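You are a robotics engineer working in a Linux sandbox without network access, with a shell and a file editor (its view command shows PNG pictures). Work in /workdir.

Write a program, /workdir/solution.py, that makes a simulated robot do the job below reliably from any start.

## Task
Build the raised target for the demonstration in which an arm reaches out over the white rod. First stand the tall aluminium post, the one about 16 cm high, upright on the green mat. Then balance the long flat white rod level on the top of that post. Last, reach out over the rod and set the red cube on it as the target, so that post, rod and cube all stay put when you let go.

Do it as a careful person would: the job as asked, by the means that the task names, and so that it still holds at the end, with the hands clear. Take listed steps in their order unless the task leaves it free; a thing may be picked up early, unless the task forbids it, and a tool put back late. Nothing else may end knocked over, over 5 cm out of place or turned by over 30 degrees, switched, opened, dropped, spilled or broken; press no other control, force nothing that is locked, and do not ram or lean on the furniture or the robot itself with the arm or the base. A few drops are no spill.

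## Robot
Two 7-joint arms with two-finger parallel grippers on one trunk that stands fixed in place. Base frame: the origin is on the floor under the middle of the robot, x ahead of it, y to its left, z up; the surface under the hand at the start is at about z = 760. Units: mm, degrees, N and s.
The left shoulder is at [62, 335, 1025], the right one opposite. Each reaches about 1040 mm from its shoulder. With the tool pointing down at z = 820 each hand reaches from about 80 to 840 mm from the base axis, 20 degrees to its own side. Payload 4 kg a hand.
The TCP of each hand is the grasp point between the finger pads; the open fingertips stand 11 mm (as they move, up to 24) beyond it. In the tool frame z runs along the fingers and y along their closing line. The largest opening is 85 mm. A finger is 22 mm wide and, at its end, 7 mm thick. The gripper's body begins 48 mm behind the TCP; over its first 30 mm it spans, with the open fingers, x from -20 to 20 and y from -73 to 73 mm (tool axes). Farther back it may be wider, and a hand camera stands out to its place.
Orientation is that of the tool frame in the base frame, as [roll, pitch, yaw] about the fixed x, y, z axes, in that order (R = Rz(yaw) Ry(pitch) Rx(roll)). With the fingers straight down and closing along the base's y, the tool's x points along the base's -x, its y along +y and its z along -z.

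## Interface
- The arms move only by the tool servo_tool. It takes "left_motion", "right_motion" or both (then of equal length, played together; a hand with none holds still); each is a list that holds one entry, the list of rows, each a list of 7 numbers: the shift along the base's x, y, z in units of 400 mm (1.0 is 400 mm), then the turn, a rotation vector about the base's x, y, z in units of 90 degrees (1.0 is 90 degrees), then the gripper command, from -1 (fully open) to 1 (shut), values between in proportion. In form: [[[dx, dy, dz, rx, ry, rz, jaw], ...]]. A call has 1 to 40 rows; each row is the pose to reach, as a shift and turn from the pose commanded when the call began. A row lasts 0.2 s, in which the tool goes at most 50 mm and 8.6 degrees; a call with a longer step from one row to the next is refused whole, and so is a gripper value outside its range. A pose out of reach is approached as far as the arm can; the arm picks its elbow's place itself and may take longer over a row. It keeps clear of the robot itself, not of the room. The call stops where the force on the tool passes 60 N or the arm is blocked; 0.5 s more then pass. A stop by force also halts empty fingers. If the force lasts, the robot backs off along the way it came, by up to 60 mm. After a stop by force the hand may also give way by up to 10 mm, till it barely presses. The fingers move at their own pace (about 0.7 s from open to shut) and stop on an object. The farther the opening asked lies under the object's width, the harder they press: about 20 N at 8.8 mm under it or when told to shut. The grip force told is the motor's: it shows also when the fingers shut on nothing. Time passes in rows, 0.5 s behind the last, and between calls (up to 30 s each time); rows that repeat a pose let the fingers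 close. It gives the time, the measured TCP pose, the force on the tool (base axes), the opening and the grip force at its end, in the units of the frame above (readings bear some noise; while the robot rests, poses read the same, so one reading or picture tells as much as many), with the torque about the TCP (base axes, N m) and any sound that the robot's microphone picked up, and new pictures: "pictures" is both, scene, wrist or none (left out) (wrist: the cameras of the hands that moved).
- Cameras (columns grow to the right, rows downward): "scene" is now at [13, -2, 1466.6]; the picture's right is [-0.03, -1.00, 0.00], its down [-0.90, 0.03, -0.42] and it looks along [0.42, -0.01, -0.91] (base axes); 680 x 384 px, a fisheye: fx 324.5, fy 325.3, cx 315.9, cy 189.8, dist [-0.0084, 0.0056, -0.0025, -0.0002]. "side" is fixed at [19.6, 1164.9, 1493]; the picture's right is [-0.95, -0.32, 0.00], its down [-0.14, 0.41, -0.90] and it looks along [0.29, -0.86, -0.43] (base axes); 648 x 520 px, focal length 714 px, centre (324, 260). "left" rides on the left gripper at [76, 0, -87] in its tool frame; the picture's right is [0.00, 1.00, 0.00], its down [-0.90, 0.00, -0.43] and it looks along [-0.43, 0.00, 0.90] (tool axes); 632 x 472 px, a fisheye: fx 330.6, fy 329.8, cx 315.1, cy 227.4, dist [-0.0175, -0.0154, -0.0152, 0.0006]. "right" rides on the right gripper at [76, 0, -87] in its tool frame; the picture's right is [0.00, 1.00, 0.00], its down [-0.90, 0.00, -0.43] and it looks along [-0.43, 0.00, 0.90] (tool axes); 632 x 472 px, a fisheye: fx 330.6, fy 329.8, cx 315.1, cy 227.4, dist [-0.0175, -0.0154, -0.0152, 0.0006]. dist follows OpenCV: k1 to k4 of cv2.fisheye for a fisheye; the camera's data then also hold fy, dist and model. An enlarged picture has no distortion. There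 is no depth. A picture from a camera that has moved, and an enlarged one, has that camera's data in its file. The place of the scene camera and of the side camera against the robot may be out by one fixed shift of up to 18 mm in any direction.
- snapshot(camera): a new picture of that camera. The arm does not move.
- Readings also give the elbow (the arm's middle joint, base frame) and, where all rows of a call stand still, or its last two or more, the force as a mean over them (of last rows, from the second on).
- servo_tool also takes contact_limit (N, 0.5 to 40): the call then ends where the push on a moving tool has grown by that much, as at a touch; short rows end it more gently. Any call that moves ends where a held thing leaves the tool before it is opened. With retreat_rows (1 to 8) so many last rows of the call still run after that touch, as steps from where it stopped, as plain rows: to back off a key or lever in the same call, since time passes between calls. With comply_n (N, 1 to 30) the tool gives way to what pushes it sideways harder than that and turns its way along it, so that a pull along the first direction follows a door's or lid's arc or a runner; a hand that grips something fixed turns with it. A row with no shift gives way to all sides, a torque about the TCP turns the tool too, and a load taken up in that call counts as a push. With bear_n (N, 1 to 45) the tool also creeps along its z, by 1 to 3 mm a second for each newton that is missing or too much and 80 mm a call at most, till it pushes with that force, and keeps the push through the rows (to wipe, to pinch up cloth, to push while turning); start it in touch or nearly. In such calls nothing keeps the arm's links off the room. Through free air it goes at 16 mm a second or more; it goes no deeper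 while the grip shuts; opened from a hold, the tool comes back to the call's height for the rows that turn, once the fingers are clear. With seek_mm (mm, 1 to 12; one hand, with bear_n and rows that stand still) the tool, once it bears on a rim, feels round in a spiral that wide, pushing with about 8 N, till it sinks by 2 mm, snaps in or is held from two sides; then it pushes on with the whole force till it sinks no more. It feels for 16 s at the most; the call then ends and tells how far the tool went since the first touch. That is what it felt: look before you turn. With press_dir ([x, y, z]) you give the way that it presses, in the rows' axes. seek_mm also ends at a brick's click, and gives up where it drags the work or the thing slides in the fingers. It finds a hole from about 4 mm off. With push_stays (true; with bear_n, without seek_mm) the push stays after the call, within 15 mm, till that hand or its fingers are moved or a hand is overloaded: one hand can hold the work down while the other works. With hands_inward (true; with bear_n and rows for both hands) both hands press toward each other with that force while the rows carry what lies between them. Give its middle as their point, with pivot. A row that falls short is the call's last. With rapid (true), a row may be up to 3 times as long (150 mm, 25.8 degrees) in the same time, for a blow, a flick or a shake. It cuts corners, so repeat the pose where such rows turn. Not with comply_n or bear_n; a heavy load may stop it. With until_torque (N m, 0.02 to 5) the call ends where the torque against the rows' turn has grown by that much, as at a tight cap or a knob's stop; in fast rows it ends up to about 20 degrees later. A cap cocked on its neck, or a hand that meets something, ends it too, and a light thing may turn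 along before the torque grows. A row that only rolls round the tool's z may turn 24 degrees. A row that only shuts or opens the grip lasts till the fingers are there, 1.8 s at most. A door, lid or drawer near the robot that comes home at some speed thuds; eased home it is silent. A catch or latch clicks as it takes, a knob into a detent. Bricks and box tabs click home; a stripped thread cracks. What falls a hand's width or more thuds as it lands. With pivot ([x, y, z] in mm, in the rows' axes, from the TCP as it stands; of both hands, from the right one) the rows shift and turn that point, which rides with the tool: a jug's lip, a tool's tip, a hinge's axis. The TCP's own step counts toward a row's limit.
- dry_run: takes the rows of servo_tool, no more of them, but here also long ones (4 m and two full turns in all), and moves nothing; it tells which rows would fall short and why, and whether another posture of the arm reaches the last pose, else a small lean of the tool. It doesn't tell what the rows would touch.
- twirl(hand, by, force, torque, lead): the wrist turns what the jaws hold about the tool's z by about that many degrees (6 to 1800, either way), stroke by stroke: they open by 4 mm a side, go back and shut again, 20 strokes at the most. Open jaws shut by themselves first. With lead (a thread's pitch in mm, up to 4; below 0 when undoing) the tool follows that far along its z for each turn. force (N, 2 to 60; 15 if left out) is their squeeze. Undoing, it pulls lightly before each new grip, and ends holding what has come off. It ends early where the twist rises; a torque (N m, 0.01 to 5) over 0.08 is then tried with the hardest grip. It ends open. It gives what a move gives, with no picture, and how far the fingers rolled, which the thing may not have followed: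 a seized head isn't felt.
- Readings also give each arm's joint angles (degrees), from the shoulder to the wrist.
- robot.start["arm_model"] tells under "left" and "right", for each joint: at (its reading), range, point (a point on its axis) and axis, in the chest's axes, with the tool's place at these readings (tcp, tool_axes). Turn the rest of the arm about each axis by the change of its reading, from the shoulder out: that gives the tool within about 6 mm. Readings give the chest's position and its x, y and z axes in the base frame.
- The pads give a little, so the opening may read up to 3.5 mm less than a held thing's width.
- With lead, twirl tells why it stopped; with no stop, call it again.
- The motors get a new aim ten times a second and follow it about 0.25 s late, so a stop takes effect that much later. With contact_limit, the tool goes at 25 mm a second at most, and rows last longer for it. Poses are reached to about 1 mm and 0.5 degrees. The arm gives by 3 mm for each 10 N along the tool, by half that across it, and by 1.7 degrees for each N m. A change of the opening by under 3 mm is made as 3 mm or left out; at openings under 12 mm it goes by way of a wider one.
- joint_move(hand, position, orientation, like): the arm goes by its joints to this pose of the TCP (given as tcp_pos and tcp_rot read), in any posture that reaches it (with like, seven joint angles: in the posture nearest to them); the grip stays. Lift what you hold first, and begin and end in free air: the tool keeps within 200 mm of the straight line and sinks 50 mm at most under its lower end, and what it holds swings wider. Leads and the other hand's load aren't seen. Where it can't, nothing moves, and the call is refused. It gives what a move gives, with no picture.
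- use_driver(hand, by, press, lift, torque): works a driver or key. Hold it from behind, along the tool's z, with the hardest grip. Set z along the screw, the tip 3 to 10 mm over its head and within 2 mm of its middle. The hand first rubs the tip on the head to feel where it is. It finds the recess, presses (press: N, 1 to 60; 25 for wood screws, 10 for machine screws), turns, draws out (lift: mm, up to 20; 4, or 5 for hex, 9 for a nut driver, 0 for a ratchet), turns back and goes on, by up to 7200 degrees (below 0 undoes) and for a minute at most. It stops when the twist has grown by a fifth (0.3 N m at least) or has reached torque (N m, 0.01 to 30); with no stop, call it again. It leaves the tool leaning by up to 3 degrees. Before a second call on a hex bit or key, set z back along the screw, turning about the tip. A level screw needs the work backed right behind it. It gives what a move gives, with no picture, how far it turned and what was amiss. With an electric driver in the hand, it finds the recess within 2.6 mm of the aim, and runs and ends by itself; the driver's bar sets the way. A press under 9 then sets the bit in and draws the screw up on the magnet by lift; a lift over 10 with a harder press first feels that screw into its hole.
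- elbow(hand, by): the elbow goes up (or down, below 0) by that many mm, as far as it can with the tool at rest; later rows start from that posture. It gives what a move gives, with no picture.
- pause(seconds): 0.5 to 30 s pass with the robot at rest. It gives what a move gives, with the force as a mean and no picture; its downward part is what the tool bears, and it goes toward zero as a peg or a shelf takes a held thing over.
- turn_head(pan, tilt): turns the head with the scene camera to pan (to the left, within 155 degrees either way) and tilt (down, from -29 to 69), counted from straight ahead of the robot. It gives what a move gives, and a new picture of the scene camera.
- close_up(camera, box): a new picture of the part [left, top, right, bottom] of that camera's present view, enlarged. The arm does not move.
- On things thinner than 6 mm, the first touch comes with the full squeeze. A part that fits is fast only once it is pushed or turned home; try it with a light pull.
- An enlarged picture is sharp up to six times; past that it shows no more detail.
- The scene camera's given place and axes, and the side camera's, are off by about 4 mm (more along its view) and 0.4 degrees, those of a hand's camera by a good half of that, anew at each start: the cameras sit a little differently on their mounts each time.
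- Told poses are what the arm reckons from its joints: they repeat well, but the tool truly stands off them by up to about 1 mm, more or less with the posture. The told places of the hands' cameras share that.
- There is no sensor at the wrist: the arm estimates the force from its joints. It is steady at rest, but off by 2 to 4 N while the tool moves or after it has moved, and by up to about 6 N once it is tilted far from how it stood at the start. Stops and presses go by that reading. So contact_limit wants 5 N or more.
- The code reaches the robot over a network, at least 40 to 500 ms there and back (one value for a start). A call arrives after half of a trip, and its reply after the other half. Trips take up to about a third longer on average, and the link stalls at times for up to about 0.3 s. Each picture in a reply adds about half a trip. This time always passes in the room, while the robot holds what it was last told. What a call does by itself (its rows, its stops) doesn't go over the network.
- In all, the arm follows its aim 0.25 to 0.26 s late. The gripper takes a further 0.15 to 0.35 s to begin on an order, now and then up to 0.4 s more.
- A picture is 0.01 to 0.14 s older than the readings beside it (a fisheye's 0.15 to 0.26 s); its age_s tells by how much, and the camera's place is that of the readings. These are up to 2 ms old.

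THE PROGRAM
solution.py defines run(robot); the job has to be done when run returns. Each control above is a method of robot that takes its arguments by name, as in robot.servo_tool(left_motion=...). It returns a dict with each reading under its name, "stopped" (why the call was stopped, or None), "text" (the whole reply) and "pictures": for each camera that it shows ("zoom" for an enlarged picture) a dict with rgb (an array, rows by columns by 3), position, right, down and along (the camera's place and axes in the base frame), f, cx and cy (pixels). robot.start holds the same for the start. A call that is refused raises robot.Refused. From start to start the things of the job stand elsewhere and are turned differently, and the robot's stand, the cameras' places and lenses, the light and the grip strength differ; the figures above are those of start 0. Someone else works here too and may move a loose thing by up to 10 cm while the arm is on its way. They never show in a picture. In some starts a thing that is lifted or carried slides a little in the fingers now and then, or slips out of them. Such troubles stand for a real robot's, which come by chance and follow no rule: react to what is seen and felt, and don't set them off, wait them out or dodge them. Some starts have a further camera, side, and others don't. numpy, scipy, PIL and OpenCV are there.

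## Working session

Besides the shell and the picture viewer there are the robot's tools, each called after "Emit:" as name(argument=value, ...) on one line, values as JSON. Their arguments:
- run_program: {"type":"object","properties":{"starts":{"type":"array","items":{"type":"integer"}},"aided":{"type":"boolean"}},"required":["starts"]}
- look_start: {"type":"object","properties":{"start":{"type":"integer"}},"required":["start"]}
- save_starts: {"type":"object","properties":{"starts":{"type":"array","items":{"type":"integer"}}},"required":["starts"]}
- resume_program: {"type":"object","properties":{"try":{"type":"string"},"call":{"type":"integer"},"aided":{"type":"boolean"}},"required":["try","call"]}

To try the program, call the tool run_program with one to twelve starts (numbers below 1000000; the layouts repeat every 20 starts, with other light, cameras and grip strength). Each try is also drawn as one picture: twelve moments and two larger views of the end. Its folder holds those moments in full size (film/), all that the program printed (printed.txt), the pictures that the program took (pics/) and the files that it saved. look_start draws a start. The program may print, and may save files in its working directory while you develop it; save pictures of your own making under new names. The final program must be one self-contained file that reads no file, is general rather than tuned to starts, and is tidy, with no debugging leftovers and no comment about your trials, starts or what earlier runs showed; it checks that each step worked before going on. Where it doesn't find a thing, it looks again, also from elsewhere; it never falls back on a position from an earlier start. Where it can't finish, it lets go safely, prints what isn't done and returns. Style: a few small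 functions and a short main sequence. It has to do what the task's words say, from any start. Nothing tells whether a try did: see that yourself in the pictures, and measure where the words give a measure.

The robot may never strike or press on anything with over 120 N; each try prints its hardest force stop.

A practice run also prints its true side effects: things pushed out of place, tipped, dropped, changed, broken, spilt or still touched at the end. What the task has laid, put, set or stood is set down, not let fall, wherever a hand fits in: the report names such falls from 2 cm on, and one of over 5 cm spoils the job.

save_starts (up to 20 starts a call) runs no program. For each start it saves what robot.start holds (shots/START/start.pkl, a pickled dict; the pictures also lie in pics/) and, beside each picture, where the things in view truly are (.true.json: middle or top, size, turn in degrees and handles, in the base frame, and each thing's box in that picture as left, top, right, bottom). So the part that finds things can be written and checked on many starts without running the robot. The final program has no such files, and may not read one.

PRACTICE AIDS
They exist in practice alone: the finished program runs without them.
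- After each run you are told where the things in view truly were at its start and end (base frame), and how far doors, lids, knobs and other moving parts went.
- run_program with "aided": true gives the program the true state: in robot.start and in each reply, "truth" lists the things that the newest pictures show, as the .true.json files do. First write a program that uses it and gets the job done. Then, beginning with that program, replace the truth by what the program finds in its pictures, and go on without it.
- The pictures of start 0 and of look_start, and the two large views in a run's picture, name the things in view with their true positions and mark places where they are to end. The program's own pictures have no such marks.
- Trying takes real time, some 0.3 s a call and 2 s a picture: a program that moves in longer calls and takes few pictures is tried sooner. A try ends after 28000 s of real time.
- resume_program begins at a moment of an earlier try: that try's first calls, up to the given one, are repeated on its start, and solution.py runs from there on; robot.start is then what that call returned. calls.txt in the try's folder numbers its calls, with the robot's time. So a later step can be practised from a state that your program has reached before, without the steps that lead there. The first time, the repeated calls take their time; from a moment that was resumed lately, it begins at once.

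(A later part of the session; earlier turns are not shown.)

Emit:
run_program(starts=[40,41,42,43,44,45,46,47,48,49], aided=false)

```text
start 40: the program ran to its end; ended at 546 s after 247 calls; force stops 0; side effects: none; picture: runs/025_start40/film.png
truly, at the start (base frame, mm): aluminium profile post middle [959.0, -274.0, 840.0], turned -131.0 degrees; green grid mat middle [736.0, 60.0, 761.0], turned -90.0 degrees; white rod middle [269.0, 105.0, 764.0], turned -100.0 degrees; aluminium post top top [959.0, -274.0, 920.0], turned -133.0 degrees; red cube middle [643.0, -204.0, 775.0], turned 111.0 degrees; esc key middle [507.0, -399.0, 793.0], slid to -0.0 (shut 0.0, open 3.0); grave key middle [487.0, -409.0, 791.0], slid to -0.0 (shut 0.0, open 3.0); media web key middle [535.0, -390.0, 793.0], slid to -0.0 (shut 0.0, open 1.0); tab key middle [472.0, -422.0, 790.0], slid to -0.0 (shut 0.0, open 3.0); one key middle [496.0, -426.0, 791.0], slid to -0.0 (shut 0.0, open 3.0); media mail key middle [543.0, -407.0, 793.0], slid to -0.0 (shut 0.0, open 1.0); caps key middle [456.0, -432.0, 788.0], slid to -0.0 (shut 0.0, open 3.0); function one key middle [524.0, -433.0, 793.0], slid to -0.0 (shut 0.0, open 3.0); letter q key middle [483.0, -443.0, 790.0], slid to -0.0 (shut 0.0, open 3.0); two key middle [504.0, -443.0, 791.0], slid to -0.0 (shut 0.0, open 3.0); shift key middle [442.0, -445.0, 787.0], slid to -0.0 (shut 0.0, open 3.0)
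truly, at the end (base frame, mm): aluminium profile post middle [579.0, 157.0, 843.0], turned -90.0 degrees; green grid mat middle [736.0, 60.0, 761.0], turned -90.0 degrees; white rod middle [578.0, 160.0, 927.0], turned -105.0 degrees; aluminium post top top [579.0, 157.0, 923.0], turned -92.0 degrees; red cube middle [578.0, 159.0, 940.0], turned 75.0 degrees; space key middle [479.0, -562.0, 785.0], slid to -0.0 (shut 0.0, open 3.0); alt key middle [444.0, -492.0, 785.0], slid to -0.0 (shut 0.0, open 3.0); letter v key middle [481.0, -524.0, 787.0], slid to -0.0 (shut 0.0, open 3.0); letter b key middle [490.0, -541.0, 787.0], slid to -0.0 (shut 0.0, open 3.0); letter c key middle [473.0, -507.0, 787.0], slid to -0.0 (shut 0.0, open 3.0); letter n key middle [498.0, -558.0, 787.0], slid to -0.0 (shut 0.0, open 3.0); letter x key middle [464.0, -490.0, 787.0], slid to -0.0 (shut 0.0, open 3.0); fn key middle [433.0, -471.0, 785.0], slid to -0.0 (shut 0.0, open 3.0); letter m key middle [507.0, -575.0, 787.0], slid to -0.0 (shut 0.0, open 3.0); letter z key middle [455.0, -473.0, 787.0], slid to -0.0 (shut 0.0, open 3.0); letter g key middle [502.0, -524.0, 788.0], slid to -0.0 (shut 0.0, open 3.0)
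truly, parts that move: esc key slides from 0 (shut) to 3 (open) mm: -0 at the start, -0 to -0 on the way, -0 at the end; grave key slides from 0 (shut) to 3 (open) mm: -0 at the start, -0 to -0 on the way, -0 at the end; media web key slides from 0 (shut) to 1 (open) mm: -0 at the start, -0 to -0 on the way, -0 at the end; tab key slides from 0 (shut) to 3 (open) mm: -0 at the start, -0 to -0 on the way, -0 at the end; one key slides from 0 (shut) to 3 (open) mm: -0 at the start, -0 to -0 on the way, -0 at the end; media mail key slides from 0 (shut) to 1 (open) mm: -0 at the start, -0 to -0 on the way, -0 at the end; caps key slides from 0 (shut) to 3 (open) mm: -0 at the start, -0 to -0 on the way, -0 at the end; function one key slides from 0 (shut) to 3 (open) mm: -0 at the start, -0 to -0 on the way, -0 at the end
Setback: stopped in row 20 (right hand): the held thing left the tool; the commanded pose is now the measured one
Setback: stopped in row 12 (left hand): the held thing left the tool; the commanded pose is now the measured one
Setback: stopped in row 10 (left hand): the held thing left the tool; the commanded pose is now the measured one
Setback: stopped in row 11 (left hand): the held thing left the tool; the commanded pose is now the measured one
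Post, rod and cube are in place.

start 41: the program ran to its end; ended at 461 s after 190 calls; force stops 0; side effects: none; picture: runs/025_start41/film.png
truly, at the start (base frame, mm): aluminium profile post middle [800.0, -184.0, 840.0], turned 87.0 degrees; green grid mat middle [736.0, 110.0, 761.0], turned -90.0 degrees; white rod middle [259.0, -6.0, 764.0], turned -79.0 degrees; aluminium post top top [800.0, -184.0, 920.0], turned 85.0 degrees; red cube middle [671.0, -74.0, 775.0], turned 65.0 degrees; esc key middle [507.0, -349.0, 793.0], slid to -0.0 (shut 0.0, open 3.0); grave key middle [487.0, -359.0, 791.0], slid to -0.0 (shut 0.0, open 3.0); media web key middle [535.0, -340.0, 793.0], slid to -0.0 (shut 0.0, open 1.0); tab key middle [472.0, -372.0, 790.0], slid to -0.0 (shut 0.0, open 3.0); caps key middle [456.0, -382.0, 788.0], slid to -0.0 (shut 0.0, open 3.0); one key middle [496.0, -376.0, 791.0], slid to -0.0 (shut 0.0, open 3.0); media mail key middle [544.0, -357.0, 793.0], slid to -0.0 (shut 0.0, open 1.0); shift key middle [442.0, -395.0, 787.0], slid to -0.0 (shut 0.0, open 3.0); letter q key middle [483.0, -393.0, 790.0], slid to -0.0 (shut 0.0, open 3.0); ctrl key middle [422.0, -397.0, 785.0], slid to -0.0 (shut 0.0, open 3.0); function one key middle [524.0, -383.0, 793.0], slid to -0.0 (shut 0.0, open 3.0)
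truly, at the end (base frame, mm): aluminium profile post middle [585.0, 194.0, 843.0], turned 120.0 degrees; green grid mat middle [736.0, 110.0, 761.0], turned -90.0 degrees; white rod middle [585.0, 194.0, 927.0], turned -105.0 degrees; aluminium post top top [585.0, 194.0, 923.0], turned 118.0 degrees; red cube middle [585.0, 194.0, 940.0], turned -15.0 degrees; space key middle [479.0, -512.0, 785.0], slid to -0.0 (shut 0.0, open 3.0); right alt key middle [514.0, -582.0, 785.0], slid to -0.0 (shut 0.0, open 3.0); letter m key middle [507.0, -525.0, 787.0], slid to -0.0 (shut 0.0, open 3.0); letter n key middle [498.0, -508.0, 787.0], slid to -0.0 (shut 0.0, open 3.0); comma key middle [515.0, -542.0, 787.0], slid to -0.0 (shut 0.0, open 3.0); letter b key middle [490.0, -491.0, 787.0], slid to -0.0 (shut 0.0, open 3.0); dot key middle [524.0, -559.0, 787.0], slid to -0.0 (shut 0.0, open 3.0); letter v key middle [481.0, -474.0, 787.0], slid to -0.0 (shut 0.0, open 3.0); menu key middle [525.0, -603.0, 785.0], slid to -0.0 (shut 0.0, open 3.0); slash key middle [532.0, -575.0, 787.0], slid to -0.0 (shut 0.0, open 3.0); letter c key middle [473.0, -457.0, 787.0], slid to -0.0 (shut 0.0, open 3.0)
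truly, parts that move: esc key slides from 0 (shut) to 3 (open) mm: -0 at the start, -0 to -0 on the way, -0 at the end; grave key slides from 0 (shut) to 3 (open) mm: -0 at the start, -0 to -0 on the way, -0 at the end; media web key slides from 0 (shut) to 1 (open) mm: -0 at the start, -0 to -0 on the way, -0 at the end; tab key slides from 0 (shut) to 3 (open) mm: -0 at the start, -0 to -0 on the way, -0 at the end; caps key slides from 0 (shut) to 3 (open) mm: -0 at the start, -0 to -0 on the way, -0 at the end; one key slides from 0 (shut) to 3 (open) mm: -0 at the start, -0 to -0 on the way, -0 at the end; media mail key slides from 0 (shut) to 1 (open) mm: -0 at the start, -0 to -0 on the way, -0 at the end; shift key slides from 0 (shut) to 3 (open) mm: -0 at the start, -0 to -0 on the way, -0 at the end
Setback: stopped in row 4 (right hand): the held thing left the tool; the commanded pose is now the measured one
Setback: stopped in row 5 (right hand): the held thing left the tool; the commanded pose is now the measured one
Setback: stopped in row 6 (right hand): the held thing left the tool; the commanded pose is now the measured one
Post, rod and cube are in place.

start 42: the program ran to its end; ended at 353 s after 155 calls; force stops 0; side effects: none; picture: runs/025_start42/film.png
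truly, at the start (base frame, mm): aluminium profile post middle [607.0, -179.0, 840.0], turned 157.0 degrees; green grid mat middle [736.0, 160.0, 761.0], turned -90.0 degrees; white rod middle [361.0, 151.0, 764.0], turned 59.0 degrees; aluminium post top top [607.0, -179.0, 920.0], turned 155.0 degrees; red cube middle [666.0, -19.0, 775.0], turned 0.0 degrees; esc key middle [507.0, -299.0, 793.0], slid to -0.0 (shut 0.0, open 3.0); grave key middle [487.0, -309.0, 791.0], slid to -0.0 (shut 0.0, open 3.0); media web key middle [535.0, -290.0, 793.0], slid to -0.0 (shut 0.0, open 1.0); tab key middle [472.0, -322.0, 790.0], slid to -0.0 (shut 0.0, open 3.0); one key middle [496.0, -326.0, 791.0], slid to -0.0 (shut 0.0, open 3.0); caps key middle [456.0, -332.0, 788.0], slid to -0.0 (shut 0.0, open 3.0); media mail key middle [544.0, -307.0, 793.0], slid to -0.0 (shut 0.0, open 1.0); shift key middle [442.0, -345.0, 787.0], slid to -0.0 (shut 0.0, open 3.0); letter q key middle [483.0, -343.0, 790.0], slid to -0.0 (shut 0.0, open 3.0); function one key middle [524.0, -333.0, 793.0], slid to -0.0 (shut 0.0, open 3.0); ctrl key middle [422.0, -347.0, 785.0], slid to -0.0 (shut 0.0, open 3.0)
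truly, at the end (base frame, mm): aluminium profile post middle [583.0, 251.0, 843.0], turned 166.0 degrees; green grid mat middle [736.0, 160.0, 761.0], turned -90.0 degrees; white rod middle [580.0, 249.0, 927.0], turned 60.0 degrees; aluminium post top top [583.0, 251.0, 923.0], turned 164.0 degrees; red cube middle [580.0, 251.0, 940.0], turned 60.0 degrees; right alt key middle [514.0, -532.0, 785.0], slid to -0.0 (shut 0.0, open 3.0); menu key middle [525.0, -553.0, 785.0], slid to -0.0 (shut 0.0, open 3.0); space key middle [479.0, -462.0, 785.0], slid to -0.0 (shut 0.0, open 3.0); right ctrl key middle [537.0, -576.0, 785.0], slid to -0.0 (shut 0.0, open 3.0); dot key middle [524.0, -509.0, 787.0], slid to -0.0 (shut 0.0, open 3.0); comma key middle [515.0, -492.0, 787.0], slid to -0.0 (shut 0.0, open 3.0); slash key middle [532.0, -525.0, 787.0], slid to -0.0 (shut 0.0, open 3.0); letter m key middle [507.0, -475.0, 787.0], slid to -0.0 (shut 0.0, open 3.0); right shift key middle [548.0, -557.0, 787.0], slid to -0.0 (shut 0.0, open 3.0); letter n key middle [498.0, -458.0, 787.0], slid to -0.0 (shut 0.0, open 3.0); left key middle [550.0, -603.0, 785.0], slid to -0.0 (shut 0.0, open 3.0)
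truly, parts that move: esc key slides from 0 (shut) to 3 (open) mm: -0 at the start, -0 to -0 on the way, -0 at the end; grave key slides from 0 (shut) to 3 (open) mm: -0 at the start, -0 to -0 on the way, -0 at the end; media web key slides from 0 (shut) to 1 (open) mm: -0 at the start, -0 to -0 on the way, -0 at the end; tab key slides from 0 (shut) to 3 (open) mm: -0 at the start, -0 to -0 on the way, -0 at the end; one key slides from 0 (shut) to 3 (open) mm: -0 at the start, -0 to -0 on the way, -0 at the end; caps key slides from 0 (shut) to 3 (open) mm: -0 at the start, -0 to -0 on the way, -0 at the end; media mail key slides from 0 (shut) to 1 (open) mm: -0 at the start, -0 to -0 on the way, -0 at the end; shift key slides from 0 (shut) to 3 (open) mm: -0 at the start, -0 to -0 on the way, -0 at the end
Setback: stopped in row 1 (left hand): the held thing left the tool; the commanded pose is now the measured one
Setback: stopped in row 5 (left hand): the held thing left the tool; the commanded pose is now the measured one
Post, rod and cube are in place.

start 43: the program ran to its end; ended at 265 s after 120 calls; force stops 0; side effects: none; picture: runs/025_start43/film.png
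truly, at the start (base frame, mm): aluminium profile post middle [1000.0, -65.0, 840.0], turned -87.0 degrees; green grid mat middle [736.0, 160.0, 761.0], turned -90.0 degrees; white rod middle [311.0, 196.0, 764.0], turned -81.0 degrees; aluminium post top top [1000.0, -65.0, 920.0], turned -89.0 degrees; red cube middle [691.0, -180.0, 775.0], turned 126.0 degrees; esc key middle [507.0, -299.0, 793.0], slid to -0.0 (shut 0.0, open 3.0); media web key middle [535.0, -290.0, 793.0], slid to -0.0 (shut 0.0, open 1.0); grave key middle [487.0, -309.0, 791.0], slid to -0.0 (shut 0.0, open 3.0); tab key middle [472.0, -322.0, 790.0], slid to -0.0 (shut 0.0, open 3.0); media mail key middle [543.0, -307.0, 793.0], slid to -0.0 (shut 0.0, open 1.0); one key middle [496.0, -326.0, 791.0], slid to -0.0 (shut 0.0, open 3.0); caps key middle [456.0, -332.0, 788.0], slid to -0.0 (shut 0.0, open 3.0); function one key middle [524.0, -333.0, 793.0], slid to -0.0 (shut 0.0, open 3.0); letter q key middle [483.0, -343.0, 790.0], slid to -0.0 (shut 0.0, open 3.0); shift key middle [442.0, -345.0, 787.0], slid to -0.0 (shut 0.0, open 3.0); two key middle [504.0, -343.0, 791.0], slid to -0.0 (shut 0.0, open 3.0)
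truly, at the end (base frame, mm): aluminium profile post middle [583.0, 254.0, 843.0], turned -60.0 degrees; green grid mat middle [736.0, 160.0, 761.0], turned -90.0 degrees; white rod middle [585.0, 254.0, 927.0], turned -90.0 degrees; aluminium post top top [583.0, 254.0, 923.0], turned -62.0 degrees; red cube middle [585.0, 256.0, 940.0], turned 89.0 degrees; right alt key middle [514.0, -532.0, 785.0], slid to -0.0 (shut 0.0, open 3.0); menu key middle [525.0, -553.0, 785.0], slid to -0.0 (shut 0.0, open 3.0); space key middle [479.0, -462.0, 785.0], slid to -0.0 (shut 0.0, open 3.0); right ctrl key middle [537.0, -577.0, 785.0], slid to -0.0 (shut 0.0, open 3.0); dot key middle [524.0, -509.0, 787.0], slid to -0.0 (shut 0.0, open 3.0); comma key middle [515.0, -492.0, 787.0], slid to -0.0 (shut 0.0, open 3.0); slash key middle [532.0, -526.0, 787.0], slid to -0.0 (shut 0.0, open 3.0); letter m key middle [507.0, -475.0, 787.0], slid to -0.0 (shut 0.0, open 3.0); right shift key middle [548.0, -557.0, 787.0], slid to -0.0 (shut 0.0, open 3.0); letter n key middle [498.0, -458.0, 787.0], slid to -0.0 (shut 0.0, open 3.0); left key middle [550.0, -603.0, 785.0], slid to -0.0 (shut 0.0, open 3.0)
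truly, parts that move: esc key slides from 0 (shut) to 3 (open) mm: -0 at the start, -0 to -0 on the way, -0 at the end; media web key slides from 0 (shut) to 1 (open) mm: -0 at the start, -0 to -0 on the way, -0 at the end; grave key slides from 0 (shut) to 3 (open) mm: -0 at the start, -0 to -0 on the way, -0 at the end; tab key slides from 0 (shut) to 3 (open) mm: -0 at the start, -0 to -0 on the way, -0 at the end; media mail key slides from 0 (shut) to 1 (open) mm: -0 at the start, -0 to -0 on the way, -0 at the end; one key slides from 0 (shut) to 3 (open) mm: -0 at the start, -0 to -0 on the way, -0 at the end; caps key slides from 0 (shut) to 3 (open) mm: -0 at the start, -0 to -0 on the way, -0 at the end; function one key slides from 0 (shut) to 3 (open) mm: -0 at the start, -0 to -0 on the way, -0 at the end
Post, rod and cube are in place.

start 44: the program ran to its end; ended at 486 s after 180 calls; force stops 0; side effects: none; picture: runs/025_start44/film.png
truly, at the start (base frame, mm): aluminium profile post middle [666.0, -275.0, 840.0], turned -62.0 degrees; green grid mat middle [736.0, 60.0, 761.0], turned -90.0 degrees; white rod middle [439.0, -152.0, 764.0], turned -2.0 degrees; aluminium post top top [666.0, -275.0, 920.0], turned -64.0 degrees; red cube middle [579.0, -240.0, 775.0], turned -87.0 degrees; tab key middle [472.0, -422.0, 790.0], slid to -0.0 (shut 0.0, open 3.0); grave key middle [487.0, -409.0, 791.0], slid to -0.0 (shut 0.0, open 3.0); caps key middle [456.0, -432.0, 788.0], slid to -0.0 (shut 0.0, open 3.0); shift key middle [442.0, -445.0, 787.0], slid to -0.0 (shut 0.0, open 3.0); esc key middle [507.0, -399.0, 793.0], slid to -0.0 (shut 0.0, open 3.0); one key middle [496.0, -426.0, 791.0], slid to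 -0.0 (shut 0.0, open 3.0); ctrl key middle [422.0, -447.0, 785.0], slid to -0.0 (shut 0.0, open 3.0); letter q key middle [483.0, -443.0, 790.0], slid to -0.0 (shut 0.0, open 3.0); grey ball stand middle [698.0, 67.0, 794.0], turned -90.0 degrees; letter a key middle [468.0, -456.0, 788.0], slid to -0.0 (shut 0.0, open 3.0); two key middle [504.0, -443.0, 791.0], slid to -0.0 (shut 0.0, open 3.0)
truly, at the end (base frame, mm): aluminium profile post middle [588.0, 137.0, 843.0], turned -60.0 degrees; green grid mat middle [736.0, 60.0, 761.0], turned -90.0 degrees; white rod middle [590.0, 137.0, 927.0], turned -90.0 degrees; aluminium post top top [588.0, 137.0, 923.0], turned -62.0 degrees; red cube middle [590.0, 137.0, 940.0], turned 0.0 degrees; space key middle [479.0, -562.0, 785.0], slid to -0.0 (shut 0.0, open 3.0); alt key middle [444.0, -492.0, 785.0], slid to -0.0 (shut 0.0, open 3.0); letter v key middle [481.0, -524.0, 787.0], slid to -0.0 (shut 0.0, open 3.0); letter b key middle [490.0, -541.0, 787.0], slid to -0.0 (shut 0.0, open 3.0); letter c key middle [473.0, -507.0, 787.0], slid to -0.0 (shut 0.0, open 3.0); letter n key middle [498.0, -558.0, 787.0], slid to -0.0 (shut 0.0, open 3.0); letter x key middle [464.0, -490.0, 787.0], slid to -0.0 (shut 0.0, open 3.0); fn key middle [433.0, -471.0, 785.0], slid to -0.0 (shut 0.0, open 3.0); letter m key middle [507.0, -575.0, 787.0], slid to -0.0 (shut 0.0, open 3.0); letter g key middle [502.0, -524.0, 788.0], slid to -0.0 (shut 0.0, open 3.0); letter z key middle [456.0, -473.0, 787.0], slid to -0.0 (shut 0.0, open 3.0)
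truly, parts that move: tab key slides from 0 (shut) to 3 (open) mm: -0 at the start, -0 to -0 on the way, -0 at the end; grave key slides from 0 (shut) to 3 (open) mm: -0 at the start, -0 to -0 on the way, -0 at the end; caps key slides from 0 (shut) to 3 (open) mm: -0 at the start, -0 to -0 on the way, -0 at the end; shift key slides from 0 (shut) to 3 (open) mm: -0 at the start, -0 to -0 on the way, -0 at the end; esc key slides from 0 (shut) to 3 (open) mm: -0 at the start, -0 to -0 on the way, -0 at the end; one key slides from 0 (shut) to 3 (open) mm: -0 at the start, -0 to -0 on the way, -0 at the end; ctrl key slides from 0 (shut) to 3 (open) mm: -0 at the start, -0 to -0 on the way, -0 at the end; letter q key slides from 0 (shut) to 3 (open) mm: -0 at the start, -0 to -0 on the way, -0 at the end
Setback: the post is not where it was expected
Post, rod and cube are in place.

start 45: the program ran to its end; ended at 224 s after 106 calls; force stops 0; side effects: none; picture: runs/025_start45/film.png
truly, at the start (base frame, mm): aluminium profile post middle [823.0, -190.0, 840.0], turned 75.0 degrees; green grid mat middle [736.0, 110.0, 761.0], turned -90.0 degrees; white rod middle [297.0, 193.0, 764.0], turned -99.0 degrees; aluminium post top top [823.0, -190.0, 920.0], turned 73.0 degrees; red cube middle [597.0, -173.0, 775.0], turned 114.0 degrees; esc key middle [507.0, -349.0, 793.0], slid to -0.0 (shut 0.0, open 3.0); grave key middle [487.0, -359.0, 791.0], slid to -0.0 (shut 0.0, open 3.0); tab key middle [472.0, -372.0, 790.0], slid to -0.0 (shut 0.0, open 3.0); media web key middle [535.0, -340.0, 793.0], slid to -0.0 (shut 0.0, open 1.0); caps key middle [456.0, -382.0, 788.0], slid to -0.0 (shut 0.0, open 3.0); one key middle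 [496.0, -376.0, 791.0], slid to -0.0 (shut 0.0, open 3.0); shift key middle [442.0, -395.0, 787.0], slid to -0.0 (shut 0.0, open 3.0); ctrl key middle [421.0, -397.0, 785.0], slid to -0.0 (shut 0.0, open 3.0); media mail key middle [543.0, -357.0, 793.0], slid to -0.0 (shut 0.0, open 1.0); letter q key middle [483.0, -393.0, 790.0], slid to -0.0 (shut 0.0, open 3.0); function one key middle [524.0, -383.0, 793.0], slid to -0.0 (shut 0.0, open 3.0)
truly, at the end (base frame, mm): aluminium profile post middle [574.0, 199.0, 843.0], turned 135.0 degrees; green grid mat middle [736.0, 110.0, 761.0], turned -90.0 degrees; white rod middle [575.0, 198.0, 927.0], turned -90.0 degrees; aluminium post top top [574.0, 199.0, 923.0], turned 133.0 degrees; red cube middle [575.0, 202.0, 940.0], turned 90.0 degrees; space key middle [479.0, -512.0, 785.0], slid to -0.0 (shut 0.0, open 3.0); right alt key middle [514.0, -582.0, 785.0], slid to -0.0 (shut 0.0, open 3.0); letter m key middle [507.0, -525.0, 787.0], slid to -0.0 (shut 0.0, open 3.0); letter n key middle [498.0, -508.0, 787.0], slid to -0.0 (shut 0.0, open 3.0); comma key middle [515.0, -542.0, 787.0], slid to -0.0 (shut 0.0, open 3.0); letter b key middle [490.0, -491.0, 787.0], slid to -0.0 (shut 0.0, open 3.0); dot key middle [524.0, -559.0, 787.0], slid to -0.0 (shut 0.0, open 3.0); letter v key middle [481.0, -474.0, 787.0], slid to -0.0 (shut 0.0, open 3.0); menu key middle [525.0, -603.0, 785.0], slid to -0.0 (shut 0.0, open 3.0); slash key middle [532.0, -576.0, 787.0], slid to -0.0 (shut 0.0, open 3.0); letter c key middle [473.0, -457.0, 787.0], slid to -0.0 (shut 0.0, open 3.0)
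truly, parts that move: esc key slides from 0 (shut) to 3 (open) mm: -0 at the start, -0 to -0 on the way, -0 at the end; grave key slides from 0 (shut) to 3 (open) mm: -0 at the start, -0 to -0 on the way, -0 at the end; tab key slides from 0 (shut) to 3 (open) mm: -0 at the start, -0 to -0 on the way, -0 at the end; media web key slides from 0 (shut) to 1 (open) mm: -0 at the start, -0 to -0 on the way, -0 at the end; caps key slides from 0 (shut) to 3 (open) mm: -0 at the start, -0 to -0 on the way, -0 at the end; one key slides from 0 (shut) to 3 (open) mm: -0 at the start, -0 to -0 on the way, -0 at the end; shift key slides from 0 (shut) to 3 (open) mm: -0 at the start, -0 to -0 on the way, -0 at the end; ctrl key slides from 0 (shut) to 3 (open) mm: -0 at the start, -0 to -0 on the way, -0 at the end
Post, rod and cube are in place.

start 46: the program ran to its end; ended at 292 s after 117 calls; force stops 0; side effects: none; picture: runs/025_start46/film.png
truly, at the start (base frame, mm): aluminium profile post middle [947.0, -118.0, 840.0], turned 83.0 degrees; green grid mat middle [736.0, 110.0, 761.0], turned -90.0 degrees; white rod middle [473.0, -104.0, 764.0], turned -178.0 degrees; aluminium post top top [947.0, -118.0, 920.0], turned 81.0 degrees; red cube middle [489.0, -201.0, 775.0], turned 44.0 degrees; esc key middle [507.0, -349.0, 793.0], slid to -0.0 (shut 0.0, open 3.0); grave key middle [487.0, -359.0, 791.0], slid to -0.0 (shut 0.0, open 3.0); tab key middle [472.0, -372.0, 790.0], slid to -0.0 (shut 0.0, open 3.0); media web key middle [535.0, -340.0, 793.0], slid to -0.0 (shut 0.0, open 1.0); one key middle [496.0, -376.0, 791.0], slid to -0.0 (shut 0.0, open 3.0); caps key middle [456.0, -382.0, 788.0], slid to -0.0 (shut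 0.0, open 3.0); media mail key middle [543.0, -357.0, 793.0], slid to -0.0 (shut 0.0, open 1.0); letter q key middle [483.0, -393.0, 790.0], slid to -0.0 (shut 0.0, open 3.0); function one key middle [524.0, -383.0, 793.0], slid to -0.0 (shut 0.0, open 3.0); two key middle [504.0, -393.0, 791.0], slid to -0.0 (shut 0.0, open 3.0); shift key middle [442.0, -395.0, 787.0], slid to -0.0 (shut 0.0, open 3.0)
truly, at the end (base frame, mm): aluminium profile post middle [559.0, 187.0, 843.0], turned 120.0 degrees; green grid mat middle [736.0, 110.0, 761.0], turned -90.0 degrees; white rod middle [563.0, 187.0, 927.0], turned 90.0 degrees; aluminium post top top [559.0, 187.0, 923.0], turned 118.0 degrees; red cube middle [563.0, 188.0, 940.0], turned 1.0 degrees; space key middle [479.0, -512.0, 785.0], slid to -0.0 (shut 0.0, open 3.0); right alt key middle [514.0, -582.0, 785.0], slid to -0.0 (shut 0.0, open 3.0); letter m key middle [507.0, -525.0, 787.0], slid to -0.0 (shut 0.0, open 3.0); letter n key middle [498.0, -508.0, 787.0], slid to -0.0 (shut 0.0, open 3.0); comma key middle [515.0, -542.0, 787.0], slid to -0.0 (shut 0.0, open 3.0); letter b key middle [490.0, -491.0, 787.0], slid to -0.0 (shut 0.0, open 3.0); dot key middle [524.0, -559.0, 787.0], slid to -0.0 (shut 0.0, open 3.0); letter v key middle [481.0, -474.0, 787.0], slid to -0.0 (shut 0.0, open 3.0); menu key middle [525.0, -603.0, 785.0], slid to -0.0 (shut 0.0, open 3.0); slash key middle [532.0, -576.0, 787.0], slid to -0.0 (shut 0.0, open 3.0); letter j key middle [519.0, -508.0, 788.0], slid to -0.0 (shut 0.0, open 3.0)
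truly, parts that move: esc key slides from 0 (shut) to 3 (open) mm: -0 at the start, -0 to -0 on the way, -0 at the end; grave key slides from 0 (shut) to 3 (open) mm: -0 at the start, -0 to -0 on the way, -0 at the end; tab key slides from 0 (shut) to 3 (open) mm: -0 at the start, -0 to -0 on the way, -0 at the end; media web key slides from 0 (shut) to 1 (open) mm: -0 at the start, -0 to -0 on the way, -0 at the end; one key slides from 0 (shut) to 3 (open) mm: -0 at the start, -0 to -0 on the way, -0 at the end; caps key slides from 0 (shut) to 3 (open) mm: -0 at the start, -0 to -0 on the way, -0 at the end; media mail key slides from 0 (shut) to 1 (open) mm: -0 at the start, -0 to -0 on the way, -0 at the end; letter q key slides from 0 (shut) to 3 (open) mm: -0 at the start, -0 to -0 on the way, -0 at the end
Post, rod and cube are in place.

start 47: the program ran to its end; ended at 246 s after 110 calls; force stops 0; side effects: none; picture: runs/025_start47/film.png
truly, at the start (base frame, mm): aluminium profile post middle [815.0, -242.0, 840.0], turned 133.0 degrees; green grid mat middle [843.0, 66.0, 761.0], turned 94.0 degrees; white rod middle [430.0, 90.0, 764.0], turned -81.0 degrees; aluminium post top top [815.0, -242.0, 920.0], turned 131.0 degrees; red cube middle [491.0, -245.0, 775.0], turned -24.0 degrees; esc key middle [507.0, -349.0, 793.0], slid to -0.0 (shut 0.0, open 3.0); media web key middle [535.0, -340.0, 793.0], slid to -0.0 (shut 0.0, open 1.0); grave key middle [487.0, -359.0, 791.0], slid to -0.0 (shut 0.0, open 3.0); media mail key middle [543.0, -357.0, 793.0], slid to -0.0 (shut 0.0, open 1.0); tab key middle [472.0, -372.0, 790.0], slid to -0.0 (shut 0.0, open 3.0); one key middle [496.0, -376.0, 791.0], slid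 to -0.0 (shut 0.0, open 3.0); function one key middle [524.0, -383.0, 793.0], slid to -0.0 (shut 0.0, open 3.0); caps key middle [456.0, -382.0, 788.0], slid to -0.0 (shut 0.0, open 3.0); media find key middle [552.0, -374.0, 793.0], slid to -0.0 (shut 0.0, open 1.0); two key middle [504.0, -393.0, 791.0], slid to -0.0 (shut 0.0, open 3.0); letter q key middle [483.0, -393.0, 790.0], slid to -0.0 (shut 0.0, open 3.0)
truly, at the end (base frame, mm): aluminium profile post middle [684.0, 129.0, 843.0], turned 150.0 degrees; green grid mat middle [843.0, 66.0, 761.0], turned 94.0 degrees; white rod middle [683.0, 129.0, 927.0], turned -90.0 degrees; aluminium post top top [684.0, 129.0, 923.0], turned 148.0 degrees; red cube middle [682.0, 129.0, 940.0], turned 0.0 degrees; space key middle [479.0, -512.0, 785.0], slid to -0.0 (shut 0.0, open 3.0); right alt key middle [514.0, -582.0, 785.0], slid to -0.0 (shut 0.0, open 3.0); letter m key middle [507.0, -525.0, 787.0], slid to -0.0 (shut 0.0, open 3.0); letter n key middle [498.0, -508.0, 787.0], slid to -0.0 (shut 0.0, open 3.0); comma key middle [515.0, -542.0, 787.0], slid to -0.0 (shut 0.0, open 3.0); letter b key middle [490.0, -491.0, 787.0], slid to -0.0 (shut 0.0, open 3.0); dot key middle [524.0, -559.0, 787.0], slid to -0.0 (shut 0.0, open 3.0); letter v key middle [481.0, -474.0, 787.0], slid to -0.0 (shut 0.0, open 3.0); menu key middle [525.0, -603.0, 785.0], slid to -0.0 (shut 0.0, open 3.0); slash key middle [532.0, -576.0, 787.0], slid to -0.0 (shut 0.0, open 3.0); letter j key middle [519.0, -508.0, 788.0], slid to -0.0 (shut 0.0, open 3.0)
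truly, parts that move: esc key slides from 0 (shut) to 3 (open) mm: -0 at the start, -0 to -0 on the way, -0 at the end; media web key slides from 0 (shut) to 1 (open) mm: -0 at the start, -0 to -0 on the way, -0 at the end; grave key slides from 0 (shut) to 3 (open) mm: -0 at the start, -0 to -0 on the way, -0 at the end; media mail key slides from 0 (shut) to 1 (open) mm: -0 at the start, -0 to -0 on the way, -0 at the end; tab key slides from 0 (shut) to 3 (open) mm: -0 at the start, -0 to -0 on the way, -0 at the end; one key slides from 0 (shut) to 3 (open) mm: -0 at the start, -0 to -0 on the way, -0 at the end; function one key slides from 0 (shut) to 3 (open) mm: -0 at the start, -0 to -0 on the way, -0 at the end; caps key slides from 0 (shut) to 3 (open) mm: -0 at the start, -0 to -0 on the way, -0 at the end
Post, rod and cube are in place.

start 48: the program ran to its end; ended at 249 s after 106 calls; force stops 0; side effects: none; picture: runs/025_start48/film.png
truly, at the start (base frame, mm): aluminium profile post middle [962.0, -81.0, 840.0], turned -48.0 degrees; green grid mat middle [736.0, 110.0, 761.0], turned -90.0 degrees; white rod middle [426.0, 86.0, 764.0], turned -86.0 degrees; aluminium post top top [962.0, -81.0, 920.0], turned -50.0 degrees; red cube middle [678.0, -90.0, 775.0], turned -25.0 degrees; esc key middle [507.0, -349.0, 793.0], slid to -0.0 (shut 0.0, open 3.0); grave key middle [487.0, -359.0, 791.0], slid to -0.0 (shut 0.0, open 3.0); media web key middle [535.0, -340.0, 793.0], slid to -0.0 (shut 0.0, open 1.0); tab key middle [472.0, -372.0, 790.0], slid to -0.0 (shut 0.0, open 3.0); caps key middle [456.0, -382.0, 788.0], slid to -0.0 (shut 0.0, open 3.0); one key middle [496.0, -376.0, 791.0], slid to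 -0.0 (shut 0.0, open 3.0); media mail key middle [543.0, -357.0, 793.0], slid to -0.0 (shut 0.0, open 1.0); shift key middle [442.0, -395.0, 787.0], slid to -0.0 (shut 0.0, open 3.0); ctrl key middle [421.0, -397.0, 785.0], slid to -0.0 (shut 0.0, open 3.0); letter q key middle [483.0, -393.0, 790.0], slid to -0.0 (shut 0.0, open 3.0); function one key middle [524.0, -383.0, 793.0], slid to -0.0 (shut 0.0, open 3.0)
truly, at the end (base frame, mm): aluminium profile post middle [582.0, 188.0, 843.0], turned -60.0 degrees; green grid mat middle [736.0, 110.0, 761.0], turned -90.0 degrees; white rod middle [585.0, 190.0, 927.0], turned -105.0 degrees; aluminium post top top [582.0, 188.0, 923.0], turned -62.0 degrees; red cube middle [584.0, 189.0, 940.0], turned -106.0 degrees; space key middle [479.0, -512.0, 785.0], slid to -0.0 (shut 0.0, open 3.0); right alt key middle [514.0, -582.0, 785.0], slid to -0.0 (shut 0.0, open 3.0); letter m key middle [507.0, -525.0, 787.0], slid to -0.0 (shut 0.0, open 3.0); letter n key middle [498.0, -508.0, 787.0], slid to -0.0 (shut 0.0, open 3.0); comma key middle [515.0, -542.0, 787.0], slid to -0.0 (shut 0.0, open 3.0); letter b key middle [490.0, -491.0, 787.0], slid to -0.0 (shut 0.0, open 3.0); dot key middle [524.0, -559.0, 787.0], slid to -0.0 (shut 0.0, open 3.0); letter v key middle [481.0, -474.0, 787.0], slid to -0.0 (shut 0.0, open 3.0); menu key middle [525.0, -603.0, 785.0], slid to -0.0 (shut 0.0, open 3.0); slash key middle [532.0, -576.0, 787.0], slid to -0.0 (shut 0.0, open 3.0); letter j key middle [519.0, -508.0, 788.0], slid to -0.0 (shut 0.0, open 3.0)
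truly, parts that move: esc key slides from 0 (shut) to 3 (open) mm: -0 at the start, -0 to -0 on the way, -0 at the end; grave key slides from 0 (shut) to 3 (open) mm: -0 at the start, -0 to -0 on the way, -0 at the end; media web key slides from 0 (shut) to 1 (open) mm: -0 at the start, -0 to -0 on the way, -0 at the end; tab key slides from 0 (shut) to 3 (open) mm: -0 at the start, -0 to -0 on the way, -0 at the end; caps key slides from 0 (shut) to 3 (open) mm: -0 at the start, -0 to -0 on the way, -0 at the end; one key slides from 0 (shut) to 3 (open) mm: -0 at the start, -0 to -0 on the way, -0 at the end; media mail key slides from 0 (shut) to 1 (open) mm: -0 at the start, -0 to -0 on the way, -0 at the end; shift key slides from 0 (shut) to 3 (open) mm: -0 at the start, -0 to -0 on the way, -0 at the end
Post, rod and cube are in place.

start 49: the program ran to its end; ended at 399 s after 169 calls; force stops 0; side effects: none; picture: runs/025_start49/film.png
truly, at the start (base frame, mm): aluminium profile post middle [711.0, -72.0, 840.0], turned 23.0 degrees; green grid mat middle [736.0, 160.0, 761.0], turned -90.0 degrees; white rod middle [406.0, 142.0, 764.0], turned 81.0 degrees; aluminium post top top [711.0, -72.0, 920.0], turned 21.0 degrees; red cube middle [588.0, -137.0, 775.0], turned 23.0 degrees; grave key middle [487.0, -309.0, 791.0], slid to -0.0 (shut 0.0, open 3.0); esc key middle [507.0, -299.0, 793.0], slid to -0.0 (shut 0.0, open 3.0); tab key middle [472.0, -322.0, 790.0], slid to -0.0 (shut 0.0, open 3.0); caps key middle [456.0, -332.0, 788.0], slid to -0.0 (shut 0.0, open 3.0); ctrl key middle [421.0, -347.0, 785.0], slid to -0.0 (shut 0.0, open 3.0); shift key middle [442.0, -345.0, 787.0], slid to -0.0 (shut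 0.0, open 3.0); media web key middle [535.0, -290.0, 793.0], slid to -0.0 (shut 0.0, open 1.0); one key middle [496.0, -326.0, 791.0], slid to -0.0 (shut 0.0, open 3.0); letter q key middle [483.0, -343.0, 790.0], slid to -0.0 (shut 0.0, open 3.0); letter a key middle [468.0, -356.0, 788.0], slid to -0.0 (shut 0.0, open 3.0); media mail key middle [543.0, -307.0, 793.0], slid to -0.0 (shut 0.0, open 1.0)
truly, at the end (base frame, mm): aluminium profile post middle [586.0, 248.0, 843.0], turned 0.0 degrees; green grid mat middle [736.0, 160.0, 761.0], turned -90.0 degrees; white rod middle [588.0, 249.0, 927.0], turned 90.0 degrees; aluminium post top top [586.0, 248.0, 923.0], turned -2.0 degrees; red cube middle [589.0, 249.0, 940.0], turned 0.0 degrees; right alt key middle [514.0, -532.0, 785.0], slid to -0.0 (shut 0.0, open 3.0); menu key middle [525.0, -553.0, 785.0], slid to -0.0 (shut 0.0, open 3.0); space key middle [479.0, -462.0, 785.0], slid to -0.0 (shut 0.0, open 3.0); right ctrl key middle [537.0, -577.0, 785.0], slid to -0.0 (shut 0.0, open 3.0); dot key middle [524.0, -509.0, 787.0], slid to -0.0 (shut 0.0, open 3.0); comma key middle [515.0, -492.0, 787.0], slid to -0.0 (shut 0.0, open 3.0); slash key middle [532.0, -526.0, 787.0], slid to -0.0 (shut 0.0, open 3.0); letter m key middle [507.0, -475.0, 787.0], slid to -0.0 (shut 0.0, open 3.0); right shift key middle [548.0, -557.0, 787.0], slid to -0.0 (shut 0.0, open 3.0); letter n key middle [498.0, -458.0, 787.0], slid to -0.0 (shut 0.0, open 3.0); left key middle [550.0, -603.0, 785.0], slid to -0.0 (shut 0.0, open 3.0)
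truly, parts that move: grave key slides from 0 (shut) to 3 (open) mm: -0 at the start, -0 to -0 on the way, -0 at the end; esc key slides from 0 (shut) to 3 (open) mm: -0 at the start, -0 to -0 on the way, -0 at the end; tab key slides from 0 (shut) to 3 (open) mm: -0 at the start, -0 to -0 on the way, -0 at the end; caps key slides from 0 (shut) to 3 (open) mm: -0 at the start, -0 to -0 on the way, -0 at the end; ctrl key slides from 0 (shut) to 3 (open) mm: -0 at the start, -0 to -0 on the way, -0 at the end; shift key slides from 0 (shut) to 3 (open) mm: -0 at the start, -0 to -0 on the way, -0 at the end; media web key slides from 0 (shut) to 1 (open) mm: -0 at the start, -0 to -0 on the way, -0 at the end; one key slides from 0 (shut) to 3 (open) mm: -0 at the start, -0 to -0 on the way, -0 at the end
Setback: stopped in row 5 (right hand): the held thing left the tool; the commanded pose is now the measured one
Setback: stopped in row 1 (right hand): the held thing left the tool; the commanded pose is now the measured one
Post, rod and cube are in place.
```

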